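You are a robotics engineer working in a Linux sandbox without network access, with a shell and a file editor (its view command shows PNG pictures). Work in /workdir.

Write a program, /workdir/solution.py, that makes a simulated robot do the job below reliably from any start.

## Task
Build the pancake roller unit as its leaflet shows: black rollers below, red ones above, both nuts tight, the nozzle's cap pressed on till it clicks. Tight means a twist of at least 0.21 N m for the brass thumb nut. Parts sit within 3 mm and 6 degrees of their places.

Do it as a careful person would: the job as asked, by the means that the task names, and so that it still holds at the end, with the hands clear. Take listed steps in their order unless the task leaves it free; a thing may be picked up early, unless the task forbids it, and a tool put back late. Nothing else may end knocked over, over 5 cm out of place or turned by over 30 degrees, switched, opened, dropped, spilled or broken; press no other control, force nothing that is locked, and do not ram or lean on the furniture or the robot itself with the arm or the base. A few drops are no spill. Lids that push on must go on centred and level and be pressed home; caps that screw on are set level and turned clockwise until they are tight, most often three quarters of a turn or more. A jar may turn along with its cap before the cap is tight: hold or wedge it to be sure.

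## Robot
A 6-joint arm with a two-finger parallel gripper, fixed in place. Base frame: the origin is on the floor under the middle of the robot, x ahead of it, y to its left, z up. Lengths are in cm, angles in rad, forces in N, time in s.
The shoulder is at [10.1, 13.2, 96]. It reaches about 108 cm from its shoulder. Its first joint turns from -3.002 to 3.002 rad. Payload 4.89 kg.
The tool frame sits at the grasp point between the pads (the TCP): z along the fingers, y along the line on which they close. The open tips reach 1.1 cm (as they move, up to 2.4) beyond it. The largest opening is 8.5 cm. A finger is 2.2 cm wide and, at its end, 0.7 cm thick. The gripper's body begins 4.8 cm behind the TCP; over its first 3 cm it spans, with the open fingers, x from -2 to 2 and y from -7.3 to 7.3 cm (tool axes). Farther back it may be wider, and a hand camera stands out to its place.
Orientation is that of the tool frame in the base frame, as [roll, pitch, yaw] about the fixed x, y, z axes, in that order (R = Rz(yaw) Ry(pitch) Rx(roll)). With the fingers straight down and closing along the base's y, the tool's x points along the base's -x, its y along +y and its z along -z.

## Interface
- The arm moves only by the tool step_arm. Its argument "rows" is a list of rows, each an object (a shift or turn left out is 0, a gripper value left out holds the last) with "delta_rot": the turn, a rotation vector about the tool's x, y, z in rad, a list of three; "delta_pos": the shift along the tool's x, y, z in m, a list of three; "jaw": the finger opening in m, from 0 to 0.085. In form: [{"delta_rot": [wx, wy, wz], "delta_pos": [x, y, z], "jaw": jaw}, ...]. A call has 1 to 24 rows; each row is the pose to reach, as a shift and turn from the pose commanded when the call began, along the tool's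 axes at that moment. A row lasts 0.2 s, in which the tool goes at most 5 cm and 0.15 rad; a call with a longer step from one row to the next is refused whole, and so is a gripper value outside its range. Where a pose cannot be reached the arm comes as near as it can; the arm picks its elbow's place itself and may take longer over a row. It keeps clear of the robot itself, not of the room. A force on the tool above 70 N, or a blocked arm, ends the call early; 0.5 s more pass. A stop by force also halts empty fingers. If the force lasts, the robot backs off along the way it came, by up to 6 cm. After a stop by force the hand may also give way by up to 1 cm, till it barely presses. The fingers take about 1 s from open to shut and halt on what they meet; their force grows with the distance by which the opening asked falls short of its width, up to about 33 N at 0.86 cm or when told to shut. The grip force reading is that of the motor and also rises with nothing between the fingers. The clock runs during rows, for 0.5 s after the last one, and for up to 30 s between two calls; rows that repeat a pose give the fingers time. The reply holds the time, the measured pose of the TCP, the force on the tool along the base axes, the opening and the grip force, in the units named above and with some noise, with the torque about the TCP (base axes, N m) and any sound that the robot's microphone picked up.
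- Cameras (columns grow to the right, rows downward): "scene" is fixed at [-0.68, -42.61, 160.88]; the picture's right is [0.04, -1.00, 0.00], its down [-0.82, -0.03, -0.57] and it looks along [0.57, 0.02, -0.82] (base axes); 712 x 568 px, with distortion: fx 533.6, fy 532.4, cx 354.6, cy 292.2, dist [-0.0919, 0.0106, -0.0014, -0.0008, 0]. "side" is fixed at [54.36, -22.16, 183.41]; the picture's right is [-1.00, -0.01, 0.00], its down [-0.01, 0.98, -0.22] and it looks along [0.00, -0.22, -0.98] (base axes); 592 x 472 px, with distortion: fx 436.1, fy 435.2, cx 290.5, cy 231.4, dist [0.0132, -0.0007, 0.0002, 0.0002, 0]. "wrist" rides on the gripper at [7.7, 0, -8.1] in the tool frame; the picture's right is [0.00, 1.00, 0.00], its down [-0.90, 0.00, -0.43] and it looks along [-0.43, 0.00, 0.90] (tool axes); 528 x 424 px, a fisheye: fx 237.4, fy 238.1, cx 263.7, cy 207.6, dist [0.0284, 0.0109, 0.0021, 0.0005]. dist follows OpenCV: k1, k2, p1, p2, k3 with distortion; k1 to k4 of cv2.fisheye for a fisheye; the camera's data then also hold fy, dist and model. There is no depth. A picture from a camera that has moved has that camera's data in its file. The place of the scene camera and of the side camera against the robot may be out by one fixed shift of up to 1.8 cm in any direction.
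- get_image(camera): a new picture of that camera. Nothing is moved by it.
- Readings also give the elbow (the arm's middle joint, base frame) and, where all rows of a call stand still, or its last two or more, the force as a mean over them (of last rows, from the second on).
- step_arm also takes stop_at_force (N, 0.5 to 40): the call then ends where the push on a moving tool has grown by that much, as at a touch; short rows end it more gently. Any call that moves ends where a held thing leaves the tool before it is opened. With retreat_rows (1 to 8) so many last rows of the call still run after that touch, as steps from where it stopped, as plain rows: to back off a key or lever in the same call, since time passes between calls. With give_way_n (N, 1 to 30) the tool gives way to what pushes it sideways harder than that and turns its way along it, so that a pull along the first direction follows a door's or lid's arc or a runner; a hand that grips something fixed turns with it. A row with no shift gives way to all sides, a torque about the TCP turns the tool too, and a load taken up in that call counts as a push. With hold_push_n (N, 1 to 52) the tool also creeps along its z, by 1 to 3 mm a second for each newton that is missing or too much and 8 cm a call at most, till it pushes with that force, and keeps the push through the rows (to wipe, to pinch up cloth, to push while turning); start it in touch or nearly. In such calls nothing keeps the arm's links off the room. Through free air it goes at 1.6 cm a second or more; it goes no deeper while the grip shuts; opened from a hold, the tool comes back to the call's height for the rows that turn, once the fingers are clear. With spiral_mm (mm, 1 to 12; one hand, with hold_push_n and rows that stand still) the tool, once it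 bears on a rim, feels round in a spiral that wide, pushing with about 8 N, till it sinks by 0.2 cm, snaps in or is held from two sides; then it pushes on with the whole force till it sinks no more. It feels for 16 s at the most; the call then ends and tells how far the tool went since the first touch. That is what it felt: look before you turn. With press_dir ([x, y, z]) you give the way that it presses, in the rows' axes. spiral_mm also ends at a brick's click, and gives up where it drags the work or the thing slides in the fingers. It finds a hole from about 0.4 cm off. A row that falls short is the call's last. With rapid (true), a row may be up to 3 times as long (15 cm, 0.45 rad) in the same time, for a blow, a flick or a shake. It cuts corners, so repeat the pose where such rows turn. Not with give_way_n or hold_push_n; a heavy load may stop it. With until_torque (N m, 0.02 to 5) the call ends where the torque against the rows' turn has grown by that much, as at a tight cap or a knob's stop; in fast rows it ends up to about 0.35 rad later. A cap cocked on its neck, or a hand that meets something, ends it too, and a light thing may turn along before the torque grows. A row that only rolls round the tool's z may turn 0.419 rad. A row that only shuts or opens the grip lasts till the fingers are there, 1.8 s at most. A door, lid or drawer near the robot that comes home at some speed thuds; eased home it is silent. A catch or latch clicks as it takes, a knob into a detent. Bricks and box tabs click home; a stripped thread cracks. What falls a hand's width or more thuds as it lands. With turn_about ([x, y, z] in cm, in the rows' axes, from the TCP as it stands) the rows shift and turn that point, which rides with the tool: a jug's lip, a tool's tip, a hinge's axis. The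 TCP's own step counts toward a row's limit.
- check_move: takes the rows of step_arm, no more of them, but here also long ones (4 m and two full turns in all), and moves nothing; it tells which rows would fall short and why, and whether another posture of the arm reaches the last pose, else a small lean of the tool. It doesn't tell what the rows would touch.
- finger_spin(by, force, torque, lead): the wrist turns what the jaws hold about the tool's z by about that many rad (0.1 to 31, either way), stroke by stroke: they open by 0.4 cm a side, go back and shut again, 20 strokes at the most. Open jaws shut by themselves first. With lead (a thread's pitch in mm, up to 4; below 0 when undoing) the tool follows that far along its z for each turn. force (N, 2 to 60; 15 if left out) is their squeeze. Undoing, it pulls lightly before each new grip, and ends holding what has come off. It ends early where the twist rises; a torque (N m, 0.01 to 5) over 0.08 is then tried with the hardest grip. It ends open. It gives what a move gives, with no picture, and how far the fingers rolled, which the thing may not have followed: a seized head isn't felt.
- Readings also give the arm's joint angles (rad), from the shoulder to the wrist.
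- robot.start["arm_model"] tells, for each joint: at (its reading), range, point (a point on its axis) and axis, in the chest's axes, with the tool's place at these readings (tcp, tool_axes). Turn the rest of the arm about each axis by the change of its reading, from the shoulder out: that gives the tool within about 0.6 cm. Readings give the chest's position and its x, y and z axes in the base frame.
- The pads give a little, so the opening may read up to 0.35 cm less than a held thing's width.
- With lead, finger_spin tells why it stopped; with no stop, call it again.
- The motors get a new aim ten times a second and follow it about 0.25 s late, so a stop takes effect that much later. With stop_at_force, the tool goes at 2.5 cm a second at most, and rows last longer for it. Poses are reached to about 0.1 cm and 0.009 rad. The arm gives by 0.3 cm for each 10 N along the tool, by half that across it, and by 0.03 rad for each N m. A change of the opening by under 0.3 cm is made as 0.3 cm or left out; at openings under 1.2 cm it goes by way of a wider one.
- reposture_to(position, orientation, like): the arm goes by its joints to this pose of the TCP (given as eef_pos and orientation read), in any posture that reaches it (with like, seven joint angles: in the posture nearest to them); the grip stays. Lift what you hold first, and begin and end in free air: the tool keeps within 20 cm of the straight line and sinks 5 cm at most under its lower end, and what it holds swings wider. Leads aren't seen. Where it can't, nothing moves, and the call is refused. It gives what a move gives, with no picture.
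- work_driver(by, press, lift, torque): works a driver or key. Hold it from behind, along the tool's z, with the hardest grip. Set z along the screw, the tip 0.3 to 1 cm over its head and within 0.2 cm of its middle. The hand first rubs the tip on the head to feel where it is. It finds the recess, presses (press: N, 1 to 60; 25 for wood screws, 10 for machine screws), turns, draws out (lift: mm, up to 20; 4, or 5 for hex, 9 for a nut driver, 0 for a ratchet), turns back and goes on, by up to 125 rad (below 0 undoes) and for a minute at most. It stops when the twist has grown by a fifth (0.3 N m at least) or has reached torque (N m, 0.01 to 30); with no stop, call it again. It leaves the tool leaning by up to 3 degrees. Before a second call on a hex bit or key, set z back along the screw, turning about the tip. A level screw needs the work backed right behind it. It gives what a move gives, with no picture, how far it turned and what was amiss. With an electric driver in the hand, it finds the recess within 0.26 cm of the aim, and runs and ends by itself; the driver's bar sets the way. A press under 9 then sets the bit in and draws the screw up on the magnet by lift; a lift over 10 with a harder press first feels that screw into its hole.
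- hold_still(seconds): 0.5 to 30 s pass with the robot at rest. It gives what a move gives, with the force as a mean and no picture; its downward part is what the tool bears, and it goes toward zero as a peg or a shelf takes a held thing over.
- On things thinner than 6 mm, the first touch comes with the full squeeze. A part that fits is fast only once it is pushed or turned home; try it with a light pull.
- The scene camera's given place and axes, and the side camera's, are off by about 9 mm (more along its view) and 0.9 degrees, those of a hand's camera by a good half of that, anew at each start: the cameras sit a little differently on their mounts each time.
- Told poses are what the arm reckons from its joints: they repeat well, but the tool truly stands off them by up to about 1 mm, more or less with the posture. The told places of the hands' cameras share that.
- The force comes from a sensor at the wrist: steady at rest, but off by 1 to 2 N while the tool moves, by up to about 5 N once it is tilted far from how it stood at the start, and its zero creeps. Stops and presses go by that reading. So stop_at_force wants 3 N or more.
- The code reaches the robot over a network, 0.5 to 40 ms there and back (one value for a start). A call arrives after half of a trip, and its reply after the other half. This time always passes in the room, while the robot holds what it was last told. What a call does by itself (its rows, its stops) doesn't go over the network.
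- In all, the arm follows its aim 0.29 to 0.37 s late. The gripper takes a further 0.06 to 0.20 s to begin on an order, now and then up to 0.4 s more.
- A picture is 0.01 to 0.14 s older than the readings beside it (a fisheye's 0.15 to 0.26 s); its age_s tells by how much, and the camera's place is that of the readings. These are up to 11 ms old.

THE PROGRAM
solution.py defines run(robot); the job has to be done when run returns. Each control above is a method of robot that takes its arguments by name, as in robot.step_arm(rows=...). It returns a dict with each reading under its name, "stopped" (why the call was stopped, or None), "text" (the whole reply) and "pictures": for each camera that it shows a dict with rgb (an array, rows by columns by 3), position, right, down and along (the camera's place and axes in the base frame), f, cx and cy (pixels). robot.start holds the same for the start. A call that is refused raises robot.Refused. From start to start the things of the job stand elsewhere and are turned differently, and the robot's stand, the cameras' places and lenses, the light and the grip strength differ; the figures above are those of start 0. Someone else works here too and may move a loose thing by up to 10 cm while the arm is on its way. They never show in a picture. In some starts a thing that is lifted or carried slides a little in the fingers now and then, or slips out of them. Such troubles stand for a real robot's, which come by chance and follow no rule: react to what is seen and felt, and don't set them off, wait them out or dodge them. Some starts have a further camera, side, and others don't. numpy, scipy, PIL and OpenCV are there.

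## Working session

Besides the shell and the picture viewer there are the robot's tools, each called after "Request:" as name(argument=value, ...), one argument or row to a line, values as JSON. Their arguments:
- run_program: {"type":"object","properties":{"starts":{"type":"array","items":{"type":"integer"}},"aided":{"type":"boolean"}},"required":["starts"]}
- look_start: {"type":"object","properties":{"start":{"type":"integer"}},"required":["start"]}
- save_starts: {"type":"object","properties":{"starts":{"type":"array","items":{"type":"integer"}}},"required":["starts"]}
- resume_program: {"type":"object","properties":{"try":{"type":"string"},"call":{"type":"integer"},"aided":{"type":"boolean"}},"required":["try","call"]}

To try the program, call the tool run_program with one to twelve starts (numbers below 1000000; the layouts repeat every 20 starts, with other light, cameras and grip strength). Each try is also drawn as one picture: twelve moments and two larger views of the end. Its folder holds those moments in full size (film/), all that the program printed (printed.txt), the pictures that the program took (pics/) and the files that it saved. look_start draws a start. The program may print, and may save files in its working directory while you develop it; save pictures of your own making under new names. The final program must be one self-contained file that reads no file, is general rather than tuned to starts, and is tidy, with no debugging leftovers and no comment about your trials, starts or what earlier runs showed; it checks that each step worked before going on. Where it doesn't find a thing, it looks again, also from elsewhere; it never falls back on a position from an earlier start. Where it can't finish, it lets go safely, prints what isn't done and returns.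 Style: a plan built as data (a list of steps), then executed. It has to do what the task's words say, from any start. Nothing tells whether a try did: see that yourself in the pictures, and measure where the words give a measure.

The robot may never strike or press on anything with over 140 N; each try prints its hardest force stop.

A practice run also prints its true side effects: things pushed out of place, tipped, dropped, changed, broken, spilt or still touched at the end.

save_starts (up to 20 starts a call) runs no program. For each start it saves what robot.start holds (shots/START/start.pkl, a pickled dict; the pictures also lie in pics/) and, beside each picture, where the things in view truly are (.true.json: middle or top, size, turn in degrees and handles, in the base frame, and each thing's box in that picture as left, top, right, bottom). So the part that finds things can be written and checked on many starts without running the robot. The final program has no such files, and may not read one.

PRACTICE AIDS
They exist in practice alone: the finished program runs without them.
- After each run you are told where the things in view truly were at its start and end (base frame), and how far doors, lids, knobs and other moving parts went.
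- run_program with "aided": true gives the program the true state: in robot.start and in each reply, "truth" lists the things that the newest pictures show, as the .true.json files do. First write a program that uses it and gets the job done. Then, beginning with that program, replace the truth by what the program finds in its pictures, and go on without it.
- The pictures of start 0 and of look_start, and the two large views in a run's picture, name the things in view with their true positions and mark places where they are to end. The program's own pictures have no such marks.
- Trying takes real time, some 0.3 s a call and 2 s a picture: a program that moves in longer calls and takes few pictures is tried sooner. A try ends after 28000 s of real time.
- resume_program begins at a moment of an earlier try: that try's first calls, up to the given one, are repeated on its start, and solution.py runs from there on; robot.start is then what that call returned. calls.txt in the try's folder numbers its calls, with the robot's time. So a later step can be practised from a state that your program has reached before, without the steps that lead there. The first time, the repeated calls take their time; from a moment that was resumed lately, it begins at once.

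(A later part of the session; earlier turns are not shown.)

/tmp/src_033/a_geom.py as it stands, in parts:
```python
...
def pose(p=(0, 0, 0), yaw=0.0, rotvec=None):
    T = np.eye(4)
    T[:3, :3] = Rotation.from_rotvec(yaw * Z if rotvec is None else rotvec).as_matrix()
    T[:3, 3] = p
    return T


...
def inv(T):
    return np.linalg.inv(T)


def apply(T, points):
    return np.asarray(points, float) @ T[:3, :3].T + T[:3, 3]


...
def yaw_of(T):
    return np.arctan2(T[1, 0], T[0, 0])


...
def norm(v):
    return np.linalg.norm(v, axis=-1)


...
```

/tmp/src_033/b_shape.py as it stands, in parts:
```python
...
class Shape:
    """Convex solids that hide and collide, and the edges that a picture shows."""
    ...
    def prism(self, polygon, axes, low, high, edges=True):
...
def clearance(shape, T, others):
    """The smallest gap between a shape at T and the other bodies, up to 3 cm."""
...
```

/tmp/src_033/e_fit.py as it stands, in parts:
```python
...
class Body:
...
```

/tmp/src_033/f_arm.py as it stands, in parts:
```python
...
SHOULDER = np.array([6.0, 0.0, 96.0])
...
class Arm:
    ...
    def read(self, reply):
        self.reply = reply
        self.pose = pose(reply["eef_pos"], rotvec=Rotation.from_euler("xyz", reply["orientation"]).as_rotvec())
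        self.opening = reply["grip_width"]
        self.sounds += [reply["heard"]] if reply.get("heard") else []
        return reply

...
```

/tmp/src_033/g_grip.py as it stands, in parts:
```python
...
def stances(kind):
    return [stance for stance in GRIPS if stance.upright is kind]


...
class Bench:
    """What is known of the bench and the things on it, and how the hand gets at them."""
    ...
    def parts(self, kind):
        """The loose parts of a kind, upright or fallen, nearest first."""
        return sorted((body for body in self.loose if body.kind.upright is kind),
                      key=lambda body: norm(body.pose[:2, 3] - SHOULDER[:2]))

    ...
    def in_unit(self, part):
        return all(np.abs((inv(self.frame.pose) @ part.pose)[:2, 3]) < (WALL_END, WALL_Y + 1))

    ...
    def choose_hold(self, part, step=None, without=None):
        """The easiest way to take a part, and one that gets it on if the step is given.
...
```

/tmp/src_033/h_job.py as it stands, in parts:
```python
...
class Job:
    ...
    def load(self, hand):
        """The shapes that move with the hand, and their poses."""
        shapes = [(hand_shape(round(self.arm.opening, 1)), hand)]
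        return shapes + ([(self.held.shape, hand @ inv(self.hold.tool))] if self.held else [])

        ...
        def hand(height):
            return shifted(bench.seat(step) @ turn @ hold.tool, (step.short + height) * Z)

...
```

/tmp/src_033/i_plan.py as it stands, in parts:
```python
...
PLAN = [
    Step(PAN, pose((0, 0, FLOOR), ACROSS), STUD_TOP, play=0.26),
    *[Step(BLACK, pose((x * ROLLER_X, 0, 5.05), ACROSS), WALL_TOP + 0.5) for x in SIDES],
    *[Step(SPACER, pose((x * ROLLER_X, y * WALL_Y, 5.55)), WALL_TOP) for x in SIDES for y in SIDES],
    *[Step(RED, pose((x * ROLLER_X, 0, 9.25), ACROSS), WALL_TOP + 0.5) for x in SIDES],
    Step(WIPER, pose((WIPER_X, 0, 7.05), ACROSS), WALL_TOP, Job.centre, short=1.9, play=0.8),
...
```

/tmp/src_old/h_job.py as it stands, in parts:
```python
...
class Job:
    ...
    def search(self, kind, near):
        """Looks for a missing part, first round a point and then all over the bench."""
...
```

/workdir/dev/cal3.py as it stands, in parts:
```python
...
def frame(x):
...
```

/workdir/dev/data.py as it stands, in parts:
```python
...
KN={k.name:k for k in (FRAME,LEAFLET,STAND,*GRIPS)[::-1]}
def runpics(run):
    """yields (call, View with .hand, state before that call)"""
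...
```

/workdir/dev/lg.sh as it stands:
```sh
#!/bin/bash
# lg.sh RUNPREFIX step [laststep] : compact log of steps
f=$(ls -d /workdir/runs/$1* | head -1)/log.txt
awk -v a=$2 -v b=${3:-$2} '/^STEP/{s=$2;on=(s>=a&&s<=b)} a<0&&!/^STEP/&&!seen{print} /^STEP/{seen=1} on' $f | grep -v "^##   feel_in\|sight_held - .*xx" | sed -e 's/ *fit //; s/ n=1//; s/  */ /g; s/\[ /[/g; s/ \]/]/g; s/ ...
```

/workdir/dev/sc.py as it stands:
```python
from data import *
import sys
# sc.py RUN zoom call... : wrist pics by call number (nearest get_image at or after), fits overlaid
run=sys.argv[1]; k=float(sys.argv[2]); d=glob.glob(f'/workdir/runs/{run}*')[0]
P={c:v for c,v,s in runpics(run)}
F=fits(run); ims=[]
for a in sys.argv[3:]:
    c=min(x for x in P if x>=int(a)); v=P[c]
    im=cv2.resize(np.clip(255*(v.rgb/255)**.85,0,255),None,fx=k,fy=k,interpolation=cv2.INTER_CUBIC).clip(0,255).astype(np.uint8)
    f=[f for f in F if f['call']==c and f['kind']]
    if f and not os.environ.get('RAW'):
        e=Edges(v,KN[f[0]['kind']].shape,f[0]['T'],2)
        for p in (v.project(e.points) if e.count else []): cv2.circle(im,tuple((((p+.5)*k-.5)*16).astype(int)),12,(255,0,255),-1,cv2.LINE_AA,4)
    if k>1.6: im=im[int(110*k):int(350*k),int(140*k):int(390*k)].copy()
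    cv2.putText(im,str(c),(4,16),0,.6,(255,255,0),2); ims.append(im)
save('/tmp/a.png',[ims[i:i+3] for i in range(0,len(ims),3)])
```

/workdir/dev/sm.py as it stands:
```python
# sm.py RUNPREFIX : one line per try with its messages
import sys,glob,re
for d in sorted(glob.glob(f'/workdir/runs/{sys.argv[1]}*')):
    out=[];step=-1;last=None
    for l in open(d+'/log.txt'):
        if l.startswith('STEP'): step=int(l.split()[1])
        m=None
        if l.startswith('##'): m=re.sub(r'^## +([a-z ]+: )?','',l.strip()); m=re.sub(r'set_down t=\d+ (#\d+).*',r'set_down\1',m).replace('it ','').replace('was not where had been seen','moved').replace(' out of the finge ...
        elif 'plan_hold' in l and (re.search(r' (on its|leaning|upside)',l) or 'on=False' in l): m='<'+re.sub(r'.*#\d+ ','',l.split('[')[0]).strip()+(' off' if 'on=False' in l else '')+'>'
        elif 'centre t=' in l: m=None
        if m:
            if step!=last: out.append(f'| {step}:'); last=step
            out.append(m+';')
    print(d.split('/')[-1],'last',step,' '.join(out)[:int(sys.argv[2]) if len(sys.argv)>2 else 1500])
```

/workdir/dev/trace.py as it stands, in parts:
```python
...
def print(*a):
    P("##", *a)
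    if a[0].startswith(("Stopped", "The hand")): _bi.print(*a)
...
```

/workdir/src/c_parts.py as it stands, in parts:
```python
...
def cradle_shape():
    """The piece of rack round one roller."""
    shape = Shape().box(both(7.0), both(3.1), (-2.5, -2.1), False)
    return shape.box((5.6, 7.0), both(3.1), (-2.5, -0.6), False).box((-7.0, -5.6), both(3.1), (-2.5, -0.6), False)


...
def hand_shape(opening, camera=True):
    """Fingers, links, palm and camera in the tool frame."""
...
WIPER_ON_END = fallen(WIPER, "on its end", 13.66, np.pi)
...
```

```bash
cd /workdir; python3 dev/sm.py 033 600 | head -30; sh dev/lg.sh 033_start72 16 | head -70
```

```text
033_start72 last 16 | 16: slipped; the hand cannot get at it; the hand cannot get at it; <cap on its side off>; the fingers did not close on as planned; the hand cannot get at it; <cap on its side off>; the fingers did not close on as planned; <cap on its side off>; the fingers did not close on as planned; the hand cannot get at it; the hand cannot get at it; the hand cannot get at it; Stopped: the cap could not be fitted. Not done: cap;
033_start73 last 16 
033_start74 last 16 | 3: the fingers did not close on as planned; <spacer on its edge>; set_down#118;
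033_start75 last 16 | 3: slipped; <spacer on its face>; slipped; <spacer on its face>; set_down#134; | 5: moved; | 6: <spacer off>; slipped; <spacer on its face>; set_down#223; | 9: <wiper on its side>; set_down#281; <wiper on its end>; slipped; slipped; <wiper on its side>; set_down#325; <wiper on its end>; set_down#340;
033_start76 last 16 | 0: moved; | 1: sits badly;
033_start77 last 16 
033_start78 last 9 | 7: slipped; slipped; | 9: slipped; <wiper on its side>; set_down#241; <wiper on its end>; slipped; <wiper on its side>; slipped; was not found; was not found; was not found; was not found; was not found; was not found; was not found; Stopped: the wiper could not be fitted. Not done: wiper, keeper bar, keeper bar, bridge, thumb nut, thumb nut, nozzle, cap;
033_start79 last 16 | 4: moved; | 12: slipped;
033_start80 last 16 
033_start81 last 16 | 3: moved; <spacer on its edge>; set_down#114; | 4: slipped; <spacer on its face>; slipped; <spacer on its edge>; set_down#172; | 13: slipped; | 14: <thumb nut upside down>; set_down#361; <thumb nut on its side>; slipped; <thumb nut on its side>; set_down#402;
033_start82 last 9 | 9: slipped; <wiper on its side>; set_down#208; <wiper on its end>; set_down#224; slipped; the hand cannot get at it; the hand cannot get at it; the hand cannot get at it; the hand cannot get at it; the hand cannot get at it; the hand cannot get at it; the hand cannot get at it; the hand cannot get at it; Stopped: the wiper could not be fitted. Not done: wiper, keeper bar, keeper bar, bridge, thumb nut, thumb nut, nozzle, cap;
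033_start83 last 16 | 9: slipped; <wiper on its side>; set_down#209; <wiper on its end>; set_down#224; does not go in; set_down#256; slipped; <wiper on its side>; set_down#287; <wiper on its end>; set_down#302; | 12: <bridge off>; the fingers did not close on as planned; <bridge off>; the fingers did not close on as planned;
STEP 16 cap #309 t=989 cpu=146
 plan_hold t=989 #309 cap [77.1 -49.02] pitch=0.15 off=-0.4 open=3.7 on=True
take cap #312 sup=0.95 d=[0.03 -0.08 0] r=[0 0 0]
 lower t=1004 #313 left=-0.09 F=[0.0, -0.2, 2.5] 
 set_jaw t=1006 #314 open=2.38 g=18.3
held cap #315 sup=0.94 d=[-0.01 -0.04 0.06] r=[0 -0.1 0]
 ! 316 step_arm  6: the held thing left the toolNone [77.11, -49.5, 89.56] 1.83 
## cap: it slipped out of the fingers
 find cap [(0, 2.77, [77.7, -43.8, 73.8])]
## cap: the hand cannot get at it
 find cap [(0, 2.59, [77.6, -43.9, 73.8])]
## cap: the hand cannot get at it
 find cap [(1, 2.51, [77.6, -43.9, 73.8])]
 plan_hold t=1223 #405 cap on its side [77.6 -43.85] pitch=0.15 off=-0.0 open=3.2 on=False
 lower t=1236 #409 left=-0.01 F=[-0.4, -0.2, 2.2] 
 set_jaw t=1238 #410 open=2.42 g=28.5
held cap on its side #411 sup=0.00 d=[0 0 0] r=[0 0 0]
 set_jaw t=1241 #412 open=3.2 g=0.1
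## cap: the fingers did not close on it as planned
 find cap [(0, 2.55, [77.7, -44.0, 73.8])]
## cap: the hand cannot get at it
 find cap [(1, 2.57, [77.7, -43.8, 73.8])]
 plan_hold t=1358 #461 cap on its side [77.69 -43.76] pitch=0.15 off=-0.0 open=3.2 on=False
 lower t=1370 #465 left=-0.02 F=[-0.3, -0.6, 2.3] 
 set_jaw t=1373 #466 open=2.42 g=29.0
held cap on its side #467 sup=0.00 d=[0 0 0] r=[0 0 0]
 set_jaw t=1375 #468 open=3.2 g=0.1
## cap: the fingers did not close on it as planned
 find cap [(1, 2.62, [77.8, -43.6, 73.8])]
 plan_hold t=1388 #477 cap on its side [77.78 -43.65] pitch=0.15 off=-0.0 open=3.2 on=False
 lower t=1411 #480 left=-0.03 F=[-0.1, 0.0, 2.7] 
 set_jaw t=1413 #481 open=2.42 g=27.4
held cap on its side #482 sup=0.00 d=[0 0 0] r=[0 0 0]
 set_jaw t=1416 #483 open=3.2 g=0.0
## cap: the fingers did not close on it as planned
 find cap [(1, 2.68, [78.2, -44.2, 73.8])]
## cap: the hand cannot get at it
 find cap [(0, 2.63, [77.9, -43.7, 73.8])]
## cap: the hand cannot get at it
 find cap [(1, 2.57, [78.1, -43.7, 73.8])]
## cap: the hand cannot get at it
## Stopped: the cap could not be fitted. Not done: cap
```

```bash
cd /workdir; sh dev/lg.sh 033_start78 9 | head -50; echo; sh dev/lg.sh 033_start82 9 | head -70
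```

```text
STEP 9 wiper #213 t=468 cpu=116
 plan_hold t=468 #213 wiper [30.71 -39.06] pitch=0.00 off=0.0 open=2.6 on=True
take wiper #216 sup=0.89 d=[-0.04 0.02 0] r=[0 0 -0.3]
 lower t=480 #217 left=-0.01 F=[-0.3, -0.1, 0.5] 
 set_jaw t=482 #218 open=1.2 g=25.9
held wiper #219 sup=0.85 d=[0.04 0 0] r=[0 0 -0.1]
 ! 220 step_arm  7: the held thing left the tool
## wiper: it slipped out of the fingers
search_near cap #222 n=4 sup=0.67 d=[0.02 -0.01 0] r=[0 0 0]
search_near thumb nut #222 n=4 sup=0.82 d=[0.01 -0.02 0] r=[0 0 0]
 find wiper [(2, 3.47, [29.6, -37.9, 74.0])]
 plan_hold t=497 #228 wiper on its side [29.56 -37.91] pitch=-0.47 off=-0.9 open=4.1 on=True
take wiper on its side #231 sup=0.71 d=[0.05 -0.03 0] r=[0 0 0.2]
 lower t=512 #232 left=-0.02 F=[0.2, -1.0, 0.0] 
 set_jaw t=514 #233 open=2.68 g=28.1
held wiper on its side #234 sup=0.59 d=[0.04 0 0.02] r=[0 -0.1 0.1]
held wiper on its end #237 sup=0.74 d=[0.01 0.07 -0.07] r=[-0.3 -0.1 0]
 lower t=527 #238 left=0.06 F=[-0.2, -1.5, 1.2] 
 lower t=530 #239 left=0.46 F=[-0.3, -1.4, 2.4] stop=True
 set_jaw t=533 #240 open=3.48 g=0.1
 set_jaw t=535 #241 open=4.08 g=0.1
## set_down t=535 #241 [69.85 -5.41 73.94]
 plan_hold t=535 #241 wiper on its end [69.86 -5.45] pitch=-0.47 off=-1.1 open=2.6 on=True
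take wiper on its end #245 sup=0.66 d=[0.03 -0.05 0] r=[0 0 -0.5]
 lower t=551 #247 left=-0.01 F=[0.5, 0.8, 0.7] 
 set_jaw t=554 #248 open=1.2 g=24.8
held wiper on its end #249 sup=0.52 d=[0.04 0 0.02] r=[0 0 0]
 ! 251 step_arm  15: the held thing left the tool
## wiper: it slipped out of the fingers
 find wiper [(2, 3.57, [68.1, -3.7, 74.0])]
 plan_hold t=581 #261 wiper on its side [68.06 -3.67] pitch=-0.47 off=-0.9 open=4.1 on=True
take wiper on its side #263 sup=0.80 d=[-0.05 0.04 0] r=[0 0 0]
 lower t=594 #264 left=0.01 F=[-0.2, -0.2, 1.1] 
 set_jaw t=597 #265 open=2.68 g=34.4
held wiper on its side #266 sup=0.69 d=[-0.02 0 -0.01] r=[0 0 0.1]
 ! 268 step_arm  16: the held thing left the tool
## wiper: it slipped out of the fingers
 find wiper []
 find wiper []
 find wiper []
 find wiper []
## wiper: it was not found
 find wiper []
 find wiper []
## wiper: it was not found
 find wiper []
 find wiper []
## wiper: it was not found
 find wiper []
 find wiper []

STEP 9 wiper #181 t=403 cpu=115
 plan_hold t=403 #181 wiper [51.47 -54.11] pitch=-0.00 off=0.0 open=2.6 on=True
take wiper #184 sup=0.97 d=[0.02 0 0] r=[0 0 -0.1]
 lower t=414 #185 left=-0.00 F=[0.1, 0.5, -0.1] 
 set_jaw t=417 #186 open=1.2 g=32.4
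held wiper #187 sup=0.91 d=[-0.04 -0.01 0] r=[0 0 -0.1]
 ! 188 step_arm  17: the held thing left the tool
## wiper: it slipped out of the fingers
search_near wiper #190 n=4 sup=0.44 d=[0.19 0.05 -0.53] r=[0.5 0 0.5]
 find wiper [(2, 3.48, [57.2, -52.5, 74.0])]
 plan_hold t=432 #196 wiper on its side [57.18 -52.54] pitch=-0.47 off=-0.9 open=4.1 on=True
take wiper on its side #198 sup=0.72 d=[0.05 -0.01 0] r=[0 0 -0.4]
 lower t=446 #199 left=-0.01 F=[-0.7, 0.6, -0.9] 
 set_jaw t=448 #200 open=2.68 g=43.6
held wiper on its side #201 sup=0.59 d=[0.02 0.01 0.01] r=[0 0 0]
held wiper on its end #204 sup=0.71 d=[0.03 0.06 -0.24] r=[-0.6 -0.2 0]
 lower t=460 #205 left=0.03 F=[2.3, -2.4, 2.7] 
 lower t=464 #206 left=0.35 F=[2.1, -1.9, 3.6] stop=True
 set_jaw t=466 #207 open=3.55 g=0.0
 set_jaw t=468 #208 open=4.08 g=0.1
## set_down t=468 #208 [48.24 -49.42 73.8]
 plan_hold t=468 #208 wiper on its end [48.26 -49.4] pitch=-0.47 off=-1.1 open=2.6 on=True
take wiper on its end #212 sup=0.71 d=[0.02 -0.09 0] r=[0 0 0.4]
 lower t=484 #214 left=-0.01 F=[-0.2, -0.1, -0.1] 
 set_jaw t=487 #215 open=1.2 g=31.7
held wiper on its end #216 sup=0.77 d=[0.02 -0.01 0.01] r=[0 0 0]
held wiper #220 sup=0.85 d=[-0.03 0.01 0.05] r=[0 0 0.1]
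 lower t=505 #221 left=-0.01 F=[-0.6, 0.0, -0.3] 
 lower t=508 #222 left=0.50 F=[-0.1, 0.4, 0.9] stop=True
 set_jaw t=510 #223 open=1.99 g=0.1
 set_jaw t=512 #224 open=2.59 g=0.0
## set_down t=512 #224 [48.27 -49.4 73.95]
 plan_hold t=512 #224 wiper [48.26 -49.4] pitch=0.00 off=0.0 open=2.6 on=True
take wiper #228 sup=0.92 d=[-0.01 -0.01 0] r=[0 0 -0.1]
 lower t=529 #229 left=-0.02 F=[0.3, 0.6, -0.5] 
 set_jaw t=532 #230 open=1.2 g=32.3
held wiper #231 sup=0.90 d=[0.03 0 0] r=[0 0 0.1]
 ! 232 step_arm  14: the held thing left the tool
## wiper: it slipped out of the fingers
 find wiper [(2, 3.3, [54.6, -46.3, 74.0])]
## wiper: the hand cannot get at it
search_near thumb nut #242 n=4 sup=0.88 d=[0 0.03 0] r=[0 0 0]
 find wiper [(2, 3.23, [54.6, -46.3, 74.0])]
## wiper: the hand cannot get at it
search_near thumb nut #284 n=4 sup=0.92 d=[-0.01 0.01 0] r=[0 0 0]
 find wiper [(2, 3.28, [54.6, -46.2, 74.0])]
## wiper: the hand cannot get at it
search_near thumb nut #326 n=4 sup=0.88 d=[0.01 -0.01 0] r=[0 0 0]
 find wiper [(2, 3.27, [54.6, -46.3, 74.0])]
## wiper: the hand cannot get at it
search_near thumb nut #368 n=4 sup=0.91 d=[0.01 0 0] r=[0 0 0]
 find wiper [(2, 3.32, [54.6, -46.3, 74.0])]
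## wiper: the hand cannot get at it
search_near thumb nut #410 n=4 sup=0.89 d=[0 -0.01 0] r=[0 0 0]
 find wiper [(2, 3.25, [54.6, -46.3, 74.0])]
## wiper: the hand cannot get at it
search_near thumb nut #452 n=4 sup=0.89 d=[-0.01 0 0] r=[0 0 0]
 find wiper [(2, 3.36, [54.6, -46.3, 74.0])]
## wiper: the hand cannot get at it
search_near thumb nut #494 n=4 sup=0.92 d=[0 0.01 0] r=[0 0 0]
 find wiper [(2, 3.27, [54.6, -46.3, 74.0])]
## wiper: the hand cannot get at it
## Stopped: the wiper could not be fitted. Not done: wiper, keeper bar, keeper bar, bridge, thumb nut, thumb nut, nozzle, cap
```

```bash
cd /workdir/dev; cat > slips.py <<'EOF'
import glob,re,collections
takes=collections.Counter(); slips=collections.Counter(); n=0; ns=0
for d in sorted(glob.glob('/workdir/runs/0[23]*_start*')):
    try: L=open(d+'/log.txt').read().splitlines()
    except: continue
    if not any(l.startswith('STEP 0') for l in L) or int(d.split('start')[1])<40: continue
    n+=1; t=collections.Counter(); s=collections.Counter(); k=None; rows=[]
    for i,l in enumerate(L):
        m=re.search(r'plan_hold t=(\d+) #\d+ ([a-z ]+?) \[',l)
        if m: k=m[2]; t[k]+=1
        m=re.search(r'open=([\d.]+) g=([\d.]+)',l)
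        if m: g=m[2]
        if 'slipped out' in l: s[k]+=1; rows.append((k,g,re.sub(r'\s+',' ',L[i-1])[-70:]))
    if s:
        ns+=1; takes+=t; slips+=s
        print(d[-11:],sum(t.values()),sum(s.values()))
        for r in rows: print('    ',r)
print(n,ns); print({k:(slips[k],takes[k]) for k in takes})
EOF
python3 slips.py | cut -c1-900
```

```text
026_start44 18 2
     ('crumb pan', '23.0', 'ommanded pose is now the measured one None [67.98, -39.03, 83.21] 0.0 ')
     ('black roller', '19.7', 'ommanded pose is now the measured one None [96.35, -18.6, 90.01] 2.67 ')
026_start46 18 1
     ('wiper', '21.7', 'mmanded pose is now the measured one None [34.55, -60.86, 89.64] 0.36 ')
026_start49 18 1
     ('keeper bar', '19.4', 'mmanded pose is now the measured one thud [52.87, -63.93, 93.15] 0.84 ')
029_start50 21 3
     ('crumb pan', '24.2', 'commanded pose is now the measured one None [76.9, -23.64, 88.85] 0.0 ')
     ('thumb nut', '24.1', 'ommanded pose is now the measured one None [69.6, -39.39, 87.11] 1.88 ')
     ('thumb nut on its side', '24.9', 'mmanded pose is now the measured one thud [44.38, -60.48, 93.88] 1.84 ')
029_start51 21 1
     ('spacer', '31.2', 'mmanded pose is now the measured one thud [64.75, -24.24, 95.67] 0.81 ')
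029_start55 21 1
     ('thumb nut', '28.1', 'mmanded pose is now the measured one None [40.42, -40.38, 86.61] 1.88 ')
029_start58 21 2
     ('crumb pan', '43.8', ' commanded pose is now the measured one None [67.9, -3.15, 94.47] 0.0 ')
     ('wiper', '34.7', 'mmanded pose is now the measured one None [30.79, -38.99, 90.15] 0.32 ')
032_start64 20 1
     ('thumb nut', '31.7', 'ommanded pose is now the measured one thud [77.8, -49.01, 92.58] 1.71 ')
033_start72 20 1
     ('cap', '18.3', 'ommanded pose is now the measured one None [77.11, -49.5, 89.56] 1.83 ')
033_start75 28 5
     ('spacer', '20.0', 'ommanded pose is now the measured one thud [46.32, -55.51, 95.53] 0.8 ')
     ('spacer on its face', '20.6', 'mmanded pose is now the measured one thud [43.09, -51.66, 94.34] 1.29 ')
     ('spacer', '20.5', 'mmanded pose is now the measured one thud [64.69, -22.33, 95.33] 1.33 ')
     ('wiper on its end', '22.1', 'mmanded pose is now the measured one thud [69.75, -14.53, 96.51] 0.19 ')
     ('wiper', '19.3', 'mmanded pose is now the measured one None [70.37, -13.16, 86.95] 0.34 ')
033_start78 15 5
     ('red roller', '34.0', 'ommanded pose is now the measured one None [77.16, -22.47, 91.0] 2.76 ')
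     ('red roller', '34.3', 'ommanded pose is now the measured one None [77.24, -22.6, 89.15] 2.68 ')
     ('wiper', '25.9', 'ommanded pose is now the measured one thud [30.66, -39.1, 92.89] 0.36 ')
     ('wiper on its end', '24.8', 'commanded pose is now the measured one thud [71.11, -4.23, 81.96] 0.4 ')
     ('wiper on its side', '34.4', 'ed pose is now the measured one thud, thud [69.47, -7.03, 98.39] 1.84 ')
033_start79 19 1
     ('bridge', '38.5', 'mmanded pose is now the measured one None [53.24, -61.19, 91.59] 2.33 ')
033_start81 26 4
     ('spacer', '24.3', 'mmanded pose is now the measured one thud [67.43, -22.23, 95.84] 0.81 ')
     ('spacer on its face', '25.3', 'mmanded pose is now the measured one thud [69.52, -13.78, 94.33] 1.27 ')
     ('thumb nut', '27.7', 'mmanded pose is now the measured one None [21.16, -47.76, 89.19] 1.89 ')
     ('thumb nut on its side', '29.9', 'ommanded pose is now the measured one None [31.85, -59.27, 86.7] 1.89 ')
033_start82 13 2
     ('wiper', '32.4', 'mmanded pose is now the measured one thud [61.24, -47.77, 95.83] 0.36 ')
     ('wiper', '32.3', 'mmanded pose is now the measured one thud [58.51, -47.46, 95.91] 0.36 ')
033_start83 26 2
     ('wiper', '24.4', 'commanded pose is now the measured one None [48.5, -40.75, 89.76] 0.2 ')
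     ('wiper', '23.7', 'ommanded pose is now the measured one thud [69.51, -32.52, 95.89] 0.2 ')
44 15
{'crumb pan': (3, 17), 'black roller': (1, 31), 'spacer': (4, 71), 'red roller': (2, 32), 'wiper': (8, 22), 'keeper bar': (1, 27), 'bridge': (1, 16), 'thumb nut': (4, 30), 'nozzle': (0, 14), 'cap': (1, 13), 'thumb nut on its side': (2, 4), 'spacer on its edge': (0, 4), 'wiper on its side': (1, 8), 'wiper on its end': (2, 7), 'nozzle leaning': (0, 1), 'cap on its side': (0, 3), 'spacer on its face': (2, 4), 'thumb nut upside down': (0, 1)}
```

```bash
cd /workdir/dev; RAW=1 python3 sc.py 033_start82 1.2 234 236 238; cp /tmp/a.png /tmp/b.png; RAW=1 python3 sc.py 033_start72 1.2 318 320 322 324 411 482
```

```text
(no output)
```

View /tmp/b.png

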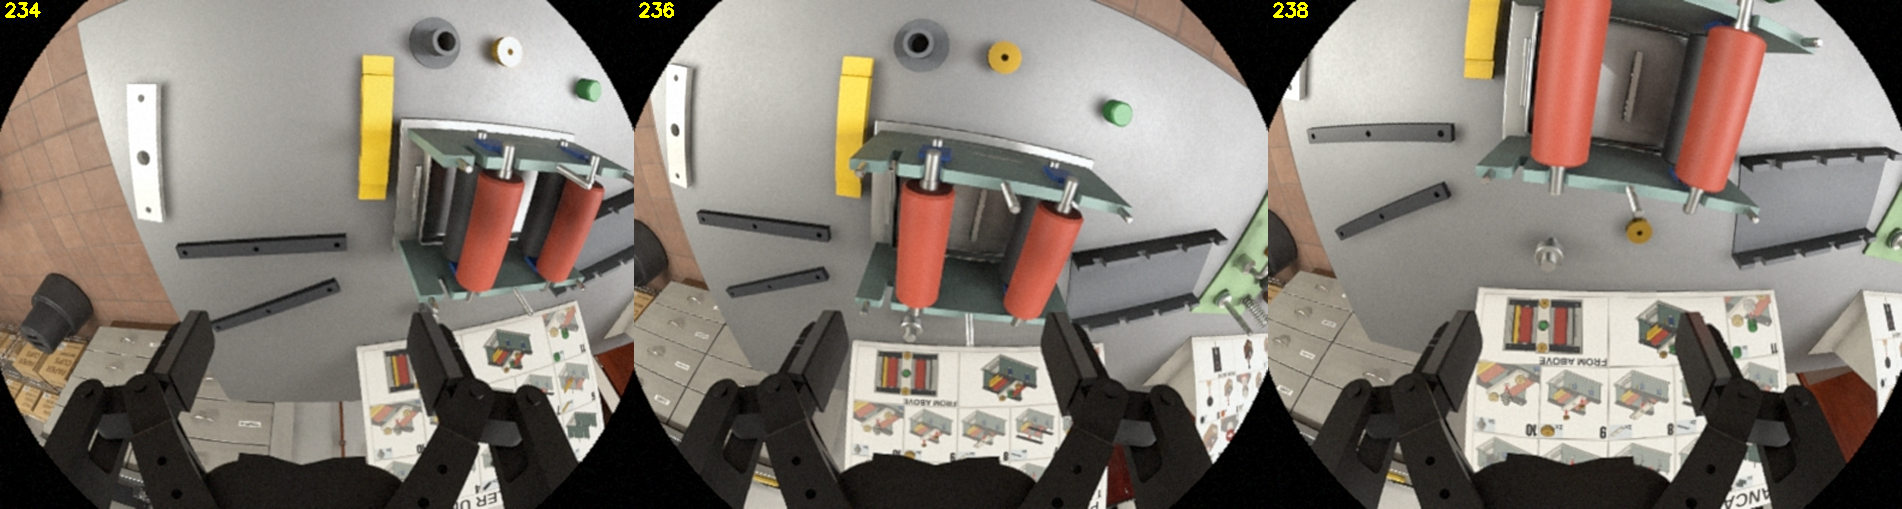

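View /tmp/a.png

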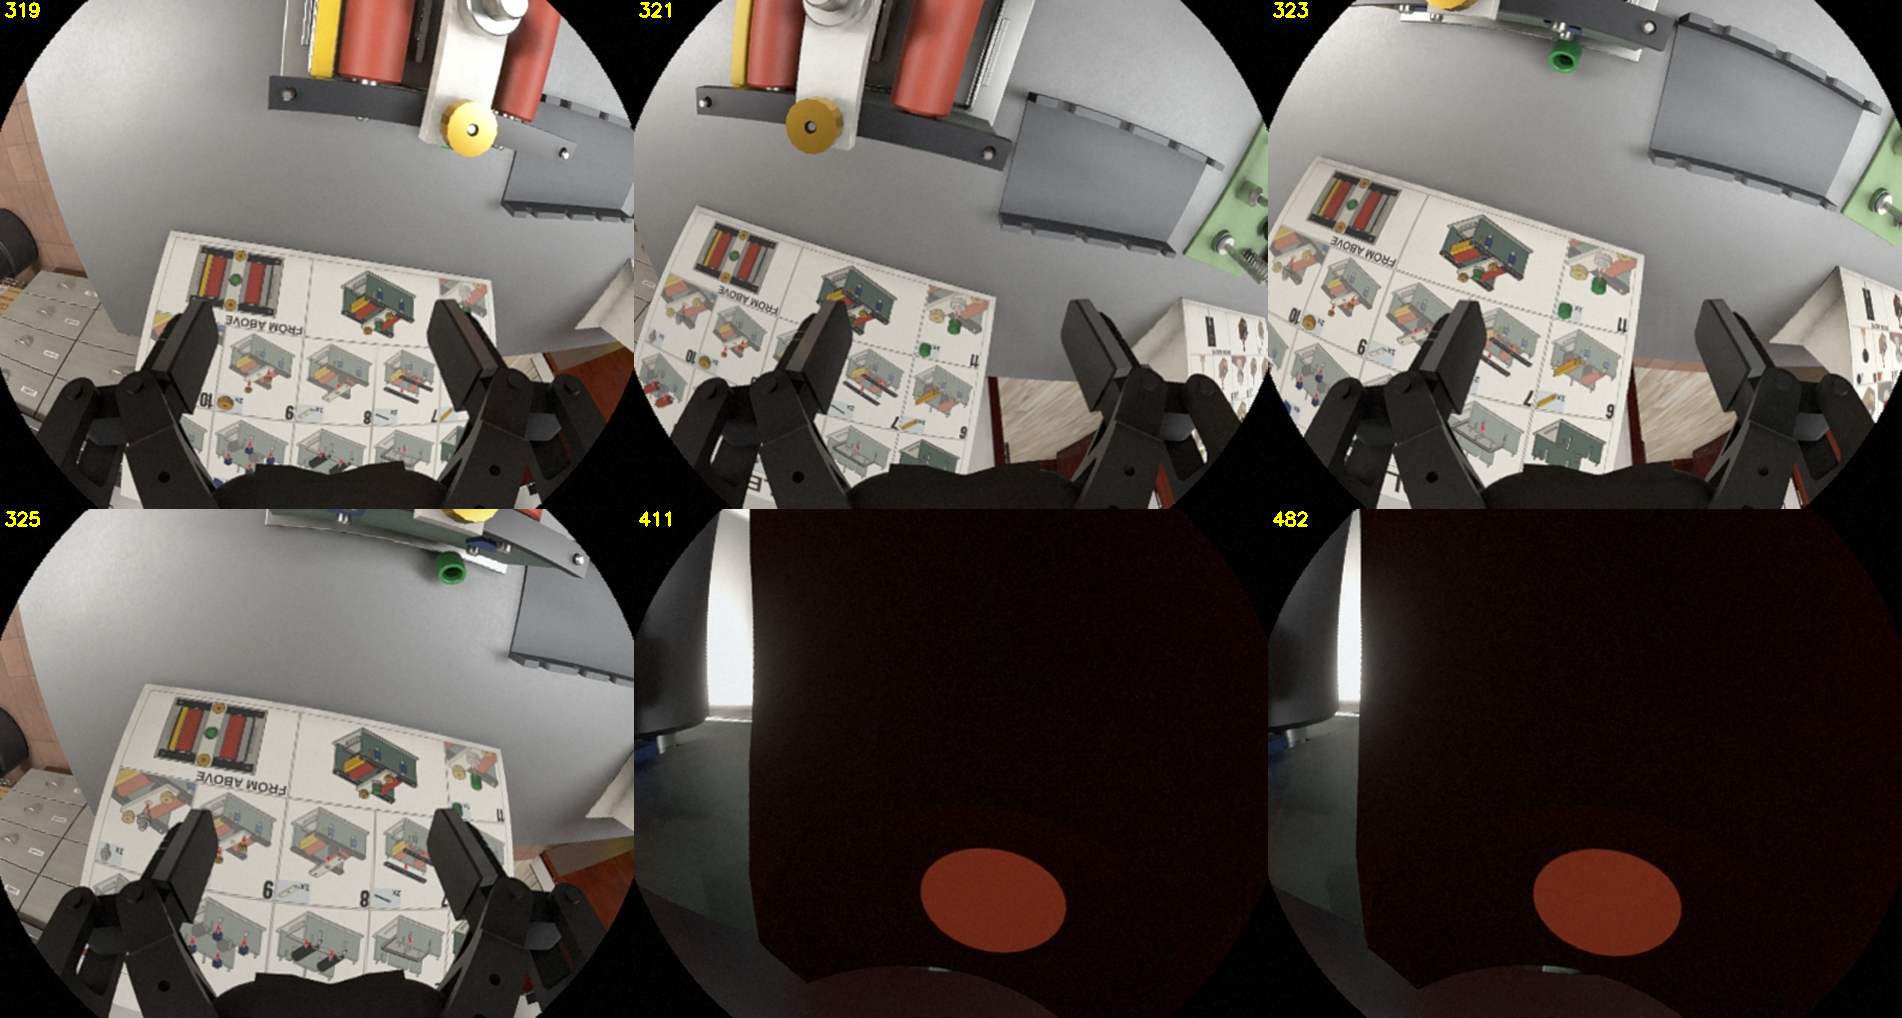

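```bash
cd /workdir/dev; cat > q.py <<'EOF'
from data import *
def bodies(L): return [Body(KN[e[0]].shape,e[1],KN[e[0]]) for e in L if e[0] in KN]
for c,v,s in runpics('033_start72'):
    if c in (408,411,407):
        F=s['fixed'][0][1]; B=bodies(s['fixed']+s['built'])
        print(c,'eye',apply(inv(F),v.eye).round(2),'tcp',apply(inv(F),v.hand[:3,3]).round(2),'x',(inv(F)@v.hand)[:3,0].round(2),'z',(inv(F)@v.hand)[:3,2].round(2))
        print([(b.kind.name,round(float(clearance(hand_shape(3.2),v.hand,[b])),2)) for b in B])
EOF
python3 q.py; grep -n "^40[5-9]\|^41[0-2]" ../runs/033_start72/calls.txt | cut -c1-200; cat trace.py
```

```text
411 eye [-4.18  3.37 11.09] tcp [-4.87  9.26  2.9 ] x [ 0.09 -0.99  0.15] z [ 0.01 -0.15 -0.99]
[('frame', 0.11), ('leaflet', 3.0), ('stand', 3.0), ('crumb pan', 2.11), ('black roller', 1.0), ('black roller', 3.0), ('spacer', 3.0), ('spacer', 0.6), ('spacer', 3.0), ('spacer', 2.45), ('red roller', 0.13), ('red roller', 2.61), ('wiper', 3.0), ('keeper bar', 3.0), ('keeper bar', 0.5), ('bridge', 0.23), ('thumb nut', 3.0), ('thumb nut', 0.06), ('nozzle', 0.82)]
408 eye [-4.17  3.34 15.05] tcp [-4.87  9.23  6.86] x [ 0.09 -0.99  0.15] z [ 0.01 -0.15 -0.99]
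[('frame', 0.7), ('leaflet', 3.0), ('stand', 3.0), ('crumb pan', 2.37), ('black roller', 1.06), ('black roller', 3.0), ('spacer', 3.0), ('spacer', 0.53), ('spacer', 3.0), ('spacer', 3.0), ('red roller', 1.03), ('red roller', 3.0), ('wiper', 3.0), ('keeper bar', 3.0), ('keeper bar', 0.36), ('bridge', 0.42), ('thumb nut', 3.0), ('thumb nut', 1.1), ('nozzle', 1.49)]
405:405 1223.5 s get_image
406:406 1231.7 s step_arm
407:407 1233.1 s step_arm
408:408 1233.2 s get_image
409:409 1236.2 s step_arm
410:410 1238.5 s step_arm
411:411 1238.5 s get_image
412:412 1240.6 s step_arm


# dev tracing
import time as _t, pickle as _pk, sys as _sys, builtins as _bi
np.set_printoptions(suppress=True, precision=2, linewidth=200)
_log = open("log.txt", "w"); _short = []
def P(*a): _bi.print(*a, file=_log, flush=True)
def print(*a):
    P("##", *a)
    if a[0].startswith(("Stopped", "The hand")): _bi.print(*a)
_measure = measure; _fits = open("fits.pkl", "wb")
_look = Job.look
def _l(self):
    v = _look(self); v.call, v.hand, v.opening = self.robot.n, self.arm.pose, self.arm.opening
    return v
Job.look = _l
def measure(body, views, *a, **k):
    T0 = body.pose; r = _measure(body, views, *a, **k); d = inv(T0) @ body.pose; by = _sys._getframe(1).f_code.co_name
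    if by == "find": return r
    for v in views:
        _pk.dump(dict(by=by, kind=body.kind and body.kind.name, T0=T0, T=body.pose, sup=r, call=v.call, hand=v.hand, opening=v.opening), _fits); _fits.flush()
    P(f"    fit {by} {body.kind.name if body.kind else '-'} #{views[0].call} n={len(views)} sup={r:.2f} d={d[:3,3]} r={np.degrees(rotvec_of(d)).round(1)}")
    return r
_find = find
def find(kinds, *a, **k):
    r = _find(kinds, *a, **k)
    P("    find", kinds[0].name, [(kinds.index(b.kind), round(float(b.merit), 2), b.pose[:3, 3].round(1).tolist()) for b in r]); return r
def _wrap(name, show=lambda j, r: "", out=P):
    f = getattr(Job, name)
    def g(self, *a, **k):
        r = f(self, *a, **k)
        out(f"  {name} t={self.arm.reply['time']:.0f} #{self.robot.n}", show(self, r)); return r
    setattr(Job, name, g)
_wrap("lower", lambda j, r: f"left={r:.2f} F={j.arm.reply['force']} stop={bool(j.arm.reply['stopped'])}")
_wrap("set_jaw", lambda j, r: f"open={j.arm.opening} g={j.arm.reply['grasp_force']}")
_wrap("feel_height", lambda j, r: f"bench={j.bench.height:.2f}")
_wrap("calibrate", lambda j, r: f"{j.mount[:3,3]} {rotvec_of(j.mount)*1000} frame {j.bench.middle} {np.degrees(yaw_of(j.bench.frame.pose)):.1f}")
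_wrap("sight_frame", lambda j, r: f"{r}")
_wrap("set_down", lambda j, r: f"{(j.arm.pose @ inv(j.hold.tool))[:3,3]}", print)
_wrap("feel_in", lambda j, r: f"F={j.arm.reply['force']} {j.arm.reply['stopped']}")
_wrap("centre"); _wrap("find_frame_again", out=print)
_wrap("plan_hold", lambda j, r: f"{r[0].kind.name} {r[0].pose[:2,3]} pitch={np.arcsin(r[1].hand[2,0]):.2f} off={r[1].tool[0,3]:.1f} open={r[1].opening:.1f} on={r[1].gets_on}")
WATCH = ()
_follow = Arm.follow; _errs = open("errs.pkl", "wb")
def _f(self, path, jaw=None, rest=0, **o):
    r = _follow(self, path, jaw, rest, **o)
    _pk.dump(dict(n=self.robot.n, ok=r, rest=rest, rows=len(path), aim=self.aim, pose=self.pose, why=self.reply["stopped"], F=self.reply["force"]), _errs); _errs.flush()
    return r
Arm.follow = _f
class _Robot:
    def __init__(s, r): s.r = r; s.n = 0; s.start = r.start; s.Refused = r.Refused
    def __getattr__(s, k):
        f = getattr(s.r, k)
        def g(*a, **kw):
            s.n += 1; r = f(*a, **kw)
            if k == "get_image" and r.get("truth") and WATCH:
                P("      truth", s.n, [(t["name"], t.get("centre"), t.get("yaw")) for t in r["truth"] if any(w in t["name"] for w in WATCH)])
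            if k != "get_image":
                if k != "step_arm" or "spiral_mm" in kw or "out of reach" in r["text"] or r.get("heard") or (r["stopped"] and "as much as was asked" not in r["stopped"]):
                    P("   !", s.n, k, r["stopped"], r.get("heard"), r["eef_pos"], r["grip_width"], r["text"][:r["text"].find("time:")][:400].replace("\n", " | "))
            return r
        return g
_build = Job.build
def _b(self, step, *a, **k):
    i = PLAN.index(step); P(f"STEP {i} {step.kind.name} #{self.robot.n} t={self.arm.reply['time']:.0f} cpu={_t.process_time():.0f}"); b = self.bench
    enc = lambda L: [(b.kind.name if b.kind else None, b.pose) for b in L]
    _pk.dump(dict(i=i, n=self.robot.n, mount=self.mount, bench=b.height, aim=self.arm.aim, top=b.worktop.hull, fixed=enc([b.frame] + b.fixed), loose=enc(b.loose), built=enc(b.built)), open(f"state{i}.pkl", "wb"))
    return _build(self, step, *a, **k)
Job.build = _b
def drop_test(steps, seed=0, roll=0, away=0):
    fetch, done, rng = Job.fetch, set(), np.random.default_rng(seed)
    def f(self, step):
        fetch(self, step); i = PLAN.index(step)
        if i in steps and i not in done:
            done.add(i); self.lift(rng.uniform(5, 10))
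            with suppress(OutOfReach):
                if away and step.kind.rest:
                    b = self.bench; T = self.arm.aim; side = T[:3, 0] * [1, 1, 0]; side = unit(side) * np.sign(side @ (SHOULDER - T[:3, 3]))
                    self.move([shifted(T, rng.uniform(*away) * side) @ pose(yaw=rng.uniform(-.4, .4))])
                self.move([self.arm.aim @ pose(rotvec=[rng.uniform(-.3, .3) if step.kind is not WIPER or not roll else roll, rng.uniform(-.2, .2), 0])])
            self.held = None; self.set_jaw(self.hold.grip.width + 2)
            raise Lost("DROP", (self.arm.pose @ inv(self.hold.tool))[:3, 3])
    Job.fetch = f
def balk_test(steps):
    ins, done = Job.insert, set()
    def f(self, step):
        i = PLAN.index(step)
        if i in steps and i not in done:
            done.add(i); lower = Job.lower; calls = []
            def low(self, *a, **k):
                calls.append(1)
                if len(calls) == 2: raise Trouble("BALK")
                return lower(self, *a, **k)
            Job.lower = low
            try: return ins(self, step)
            finally: Job.lower = lower
        return ins(self, step)
    Job.insert = f
def wiper_off(d):
    ins = Job.insert
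    def f(self, step):
        ins(self, step)
        if step.kind is WIPER: self.move([self.arm.aim @ pose(d * X)], rest=2)
    Job.insert = f
_run = run
def run(robot):
    robot = _Robot(robot)
    if STATE:
        S = _pk.loads(STATE); KN = {k.name: k for k in (FRAME, LEAFLET, STAND, *GRIPS)}; robot.n = S["n"]
        def survey(self):
            dec = lambda L: [Body(KN[e[0]].shape, e[1], KN[e[0]]) if e[0] else Body(cradle_shape(), e[1]) for e in L]
            b = self.bench; self.mount[:] = S["mount"]; b.height = S["bench"]
            b.fixed, b.loose, b.built = dec(S["fixed"]), dec(S["loose"]), dec(S["built"]); b.frame = b.fixed.pop(0)
            b.worktop = Shape().prism(cv2.convexHull(np.float32(S['top'][:, :2]))[:, 0], (X, Y, Z), 50, 99, False)
        Job.survey = survey
        _b2 = Job.build
        Job.build = lambda self, step, *a, **k: _b2(self, step, *a, **k) if S["i"] <= PLAN.index(step) < LAST else None
    globals()["robot_at"] = lambda n: setattr(robot, "n", n)
    exec(HOOK, globals())
    _run(robot)
```

```bash
cd /workdir/dev; cat > cover.py <<'EOF'
# cover.py SEED N [kindname]: random dropped parts close to fixed things; can the hand get at them?
from data import *
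import sys,time
def bench_at(run,i):
    S=pickle.load(open(glob.glob(f'/workdir/runs/{run}*')[0]+f'/state{i}.pkl','rb'))
    dec=lambda L:[Body(KN[e[0]].shape,e[1],KN[e[0]]) if e[0] else Body(cradle_shape(),e[1]) for e in L]
    b=Bench(S['bench']); b.fixed,b.loose,b.built=dec(S['fixed']),dec(S['loose']),dec(S['built']); b.frame=b.fixed.pop(0)
    b.worktop=Shape().prism(cv2.convexHull(np.float32(S['top'][:,:2]))[:,0],(X,Y,Z),50,99,False)
    return b
RUNS=[f'032_start{s}' for s in range(60,72)]+[f'029_start{s}' for s in (52,53,55,56,57,58,59)]+['033_start74']
def case(seed,only=None):
    rng=np.random.default_rng(seed); run=RUNS[rng.integers(len(RUNS))]
    i=rng.choice([j for j in range(3,17) if j not in (7,8) and (not only or PLAN[j].kind.name in only)]); step=PLAN[i]; b=bench_at(run,i)
    b.loose.remove(b.parts(step.kind)[0])
    ks=[k for k in stances(step.kind) if k is not WIPER_ON_END]; kind=ks[rng.integers(len(ks))]
    while True:
        p=Body(kind.shape,pose(b.middle+[*rng.uniform(-22,22,2),0],rng.uniform(0,6.3)),kind)
        if not b.in_unit(p) and 0<clearance(p.shape,p.pose,[b.frame])<1.5 and clearance(p.shape,p.pose,b.bodies)>0: break
    b.loose.append(p)
    return run,i,b,step,p
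if __name__=='__main__':
  for seed in range(int(sys.argv[1]),int(sys.argv[1])+int(sys.argv[2])):
    run,i,b,step,p=case(seed,sys.argv[3:]); t=time.time()
    h=b.choose_hold(p,step) or b.choose_hold(p); r='on' if h and h.gets_on else 'off' if h else 'NONE'
    if not h and hasattr(b,'choose_shove'): r='shove' if b.choose_shove(p) else r
    if r=='NONE' and any(b.choose_hold(p,without=n) for n in b.loose if n is not p and clearance(p.shape,p.pose,[n])<3): r='neighbour'
    L=inv(b.frame.pose)@p.pose
    print(seed,run[4:],i,p.kind.name,r,L[:2,3].round(1),round(np.degrees(yaw_of(L))),'dist',round(norm(p.pose[:2,3]-SHOULDER[:2])),f'{time.time()-t:.0f}s',flush=True)
EOF
export OMP_NUM_THREADS=1; (timeout 500 python3 cover.py 0 80 > /tmp/c0.txt 2>&1 &); timeout 500 python3 cover.py 80 80 > /tmp/c1.txt 2>&1; sleep 5; cat /tmp/c0.txt /tmp/c1.txt | grep -c .; for w in " on \[" " off " NONE neighbour; do cat /tmp/c0.txt /tmp/c1.txt | grep -c "$w"; done; cat /tmp/c0.txt /tmp/c1.txt | grep "NONE\|Error" | head -50
```

```text
87
50
16
12
1
0 start58 12 bridge on its edge NONE [-8.4 10.2] 113 dist 55 1s
1 start69 11 keeper bar on its edge NONE [12.8  3.8] 172 dist 77 1s
3 start57 4 spacer NONE [-12.3   6.2] 172 dist 80 7s
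9 start68 15 nozzle leaning NONE [-13.5  -6.2] -115 dist 82 1s
13 start58 15 nozzle leaning NONE [14.1  3.6] -143 dist 77 0s
14 start63 14 thumb nut leaning NONE [-6.3  9.9] -59 dist 71 1s
15 start59 13 thumb nut leaning NONE [ 11.1 -10.5] -73 dist 93 0s
20 start58 6 spacer NONE [ 3.3 -8.4] 2 dist 67 4s
37 start63 13 thumb nut leaning NONE [-12.9   5.1] -121 dist 63 1s
82 start55 16 cap on its side NONE [ 5.4 -9. ] 46 dist 81 4s
83 start55 6 spacer on its edge NONE [-2.7 -9.8] 75 dist 81 7s
99 start74 11 keeper bar on its edge NONE [ -1.6 -12.5] -69 dist 60 1s
IndexError: list index out of range
```

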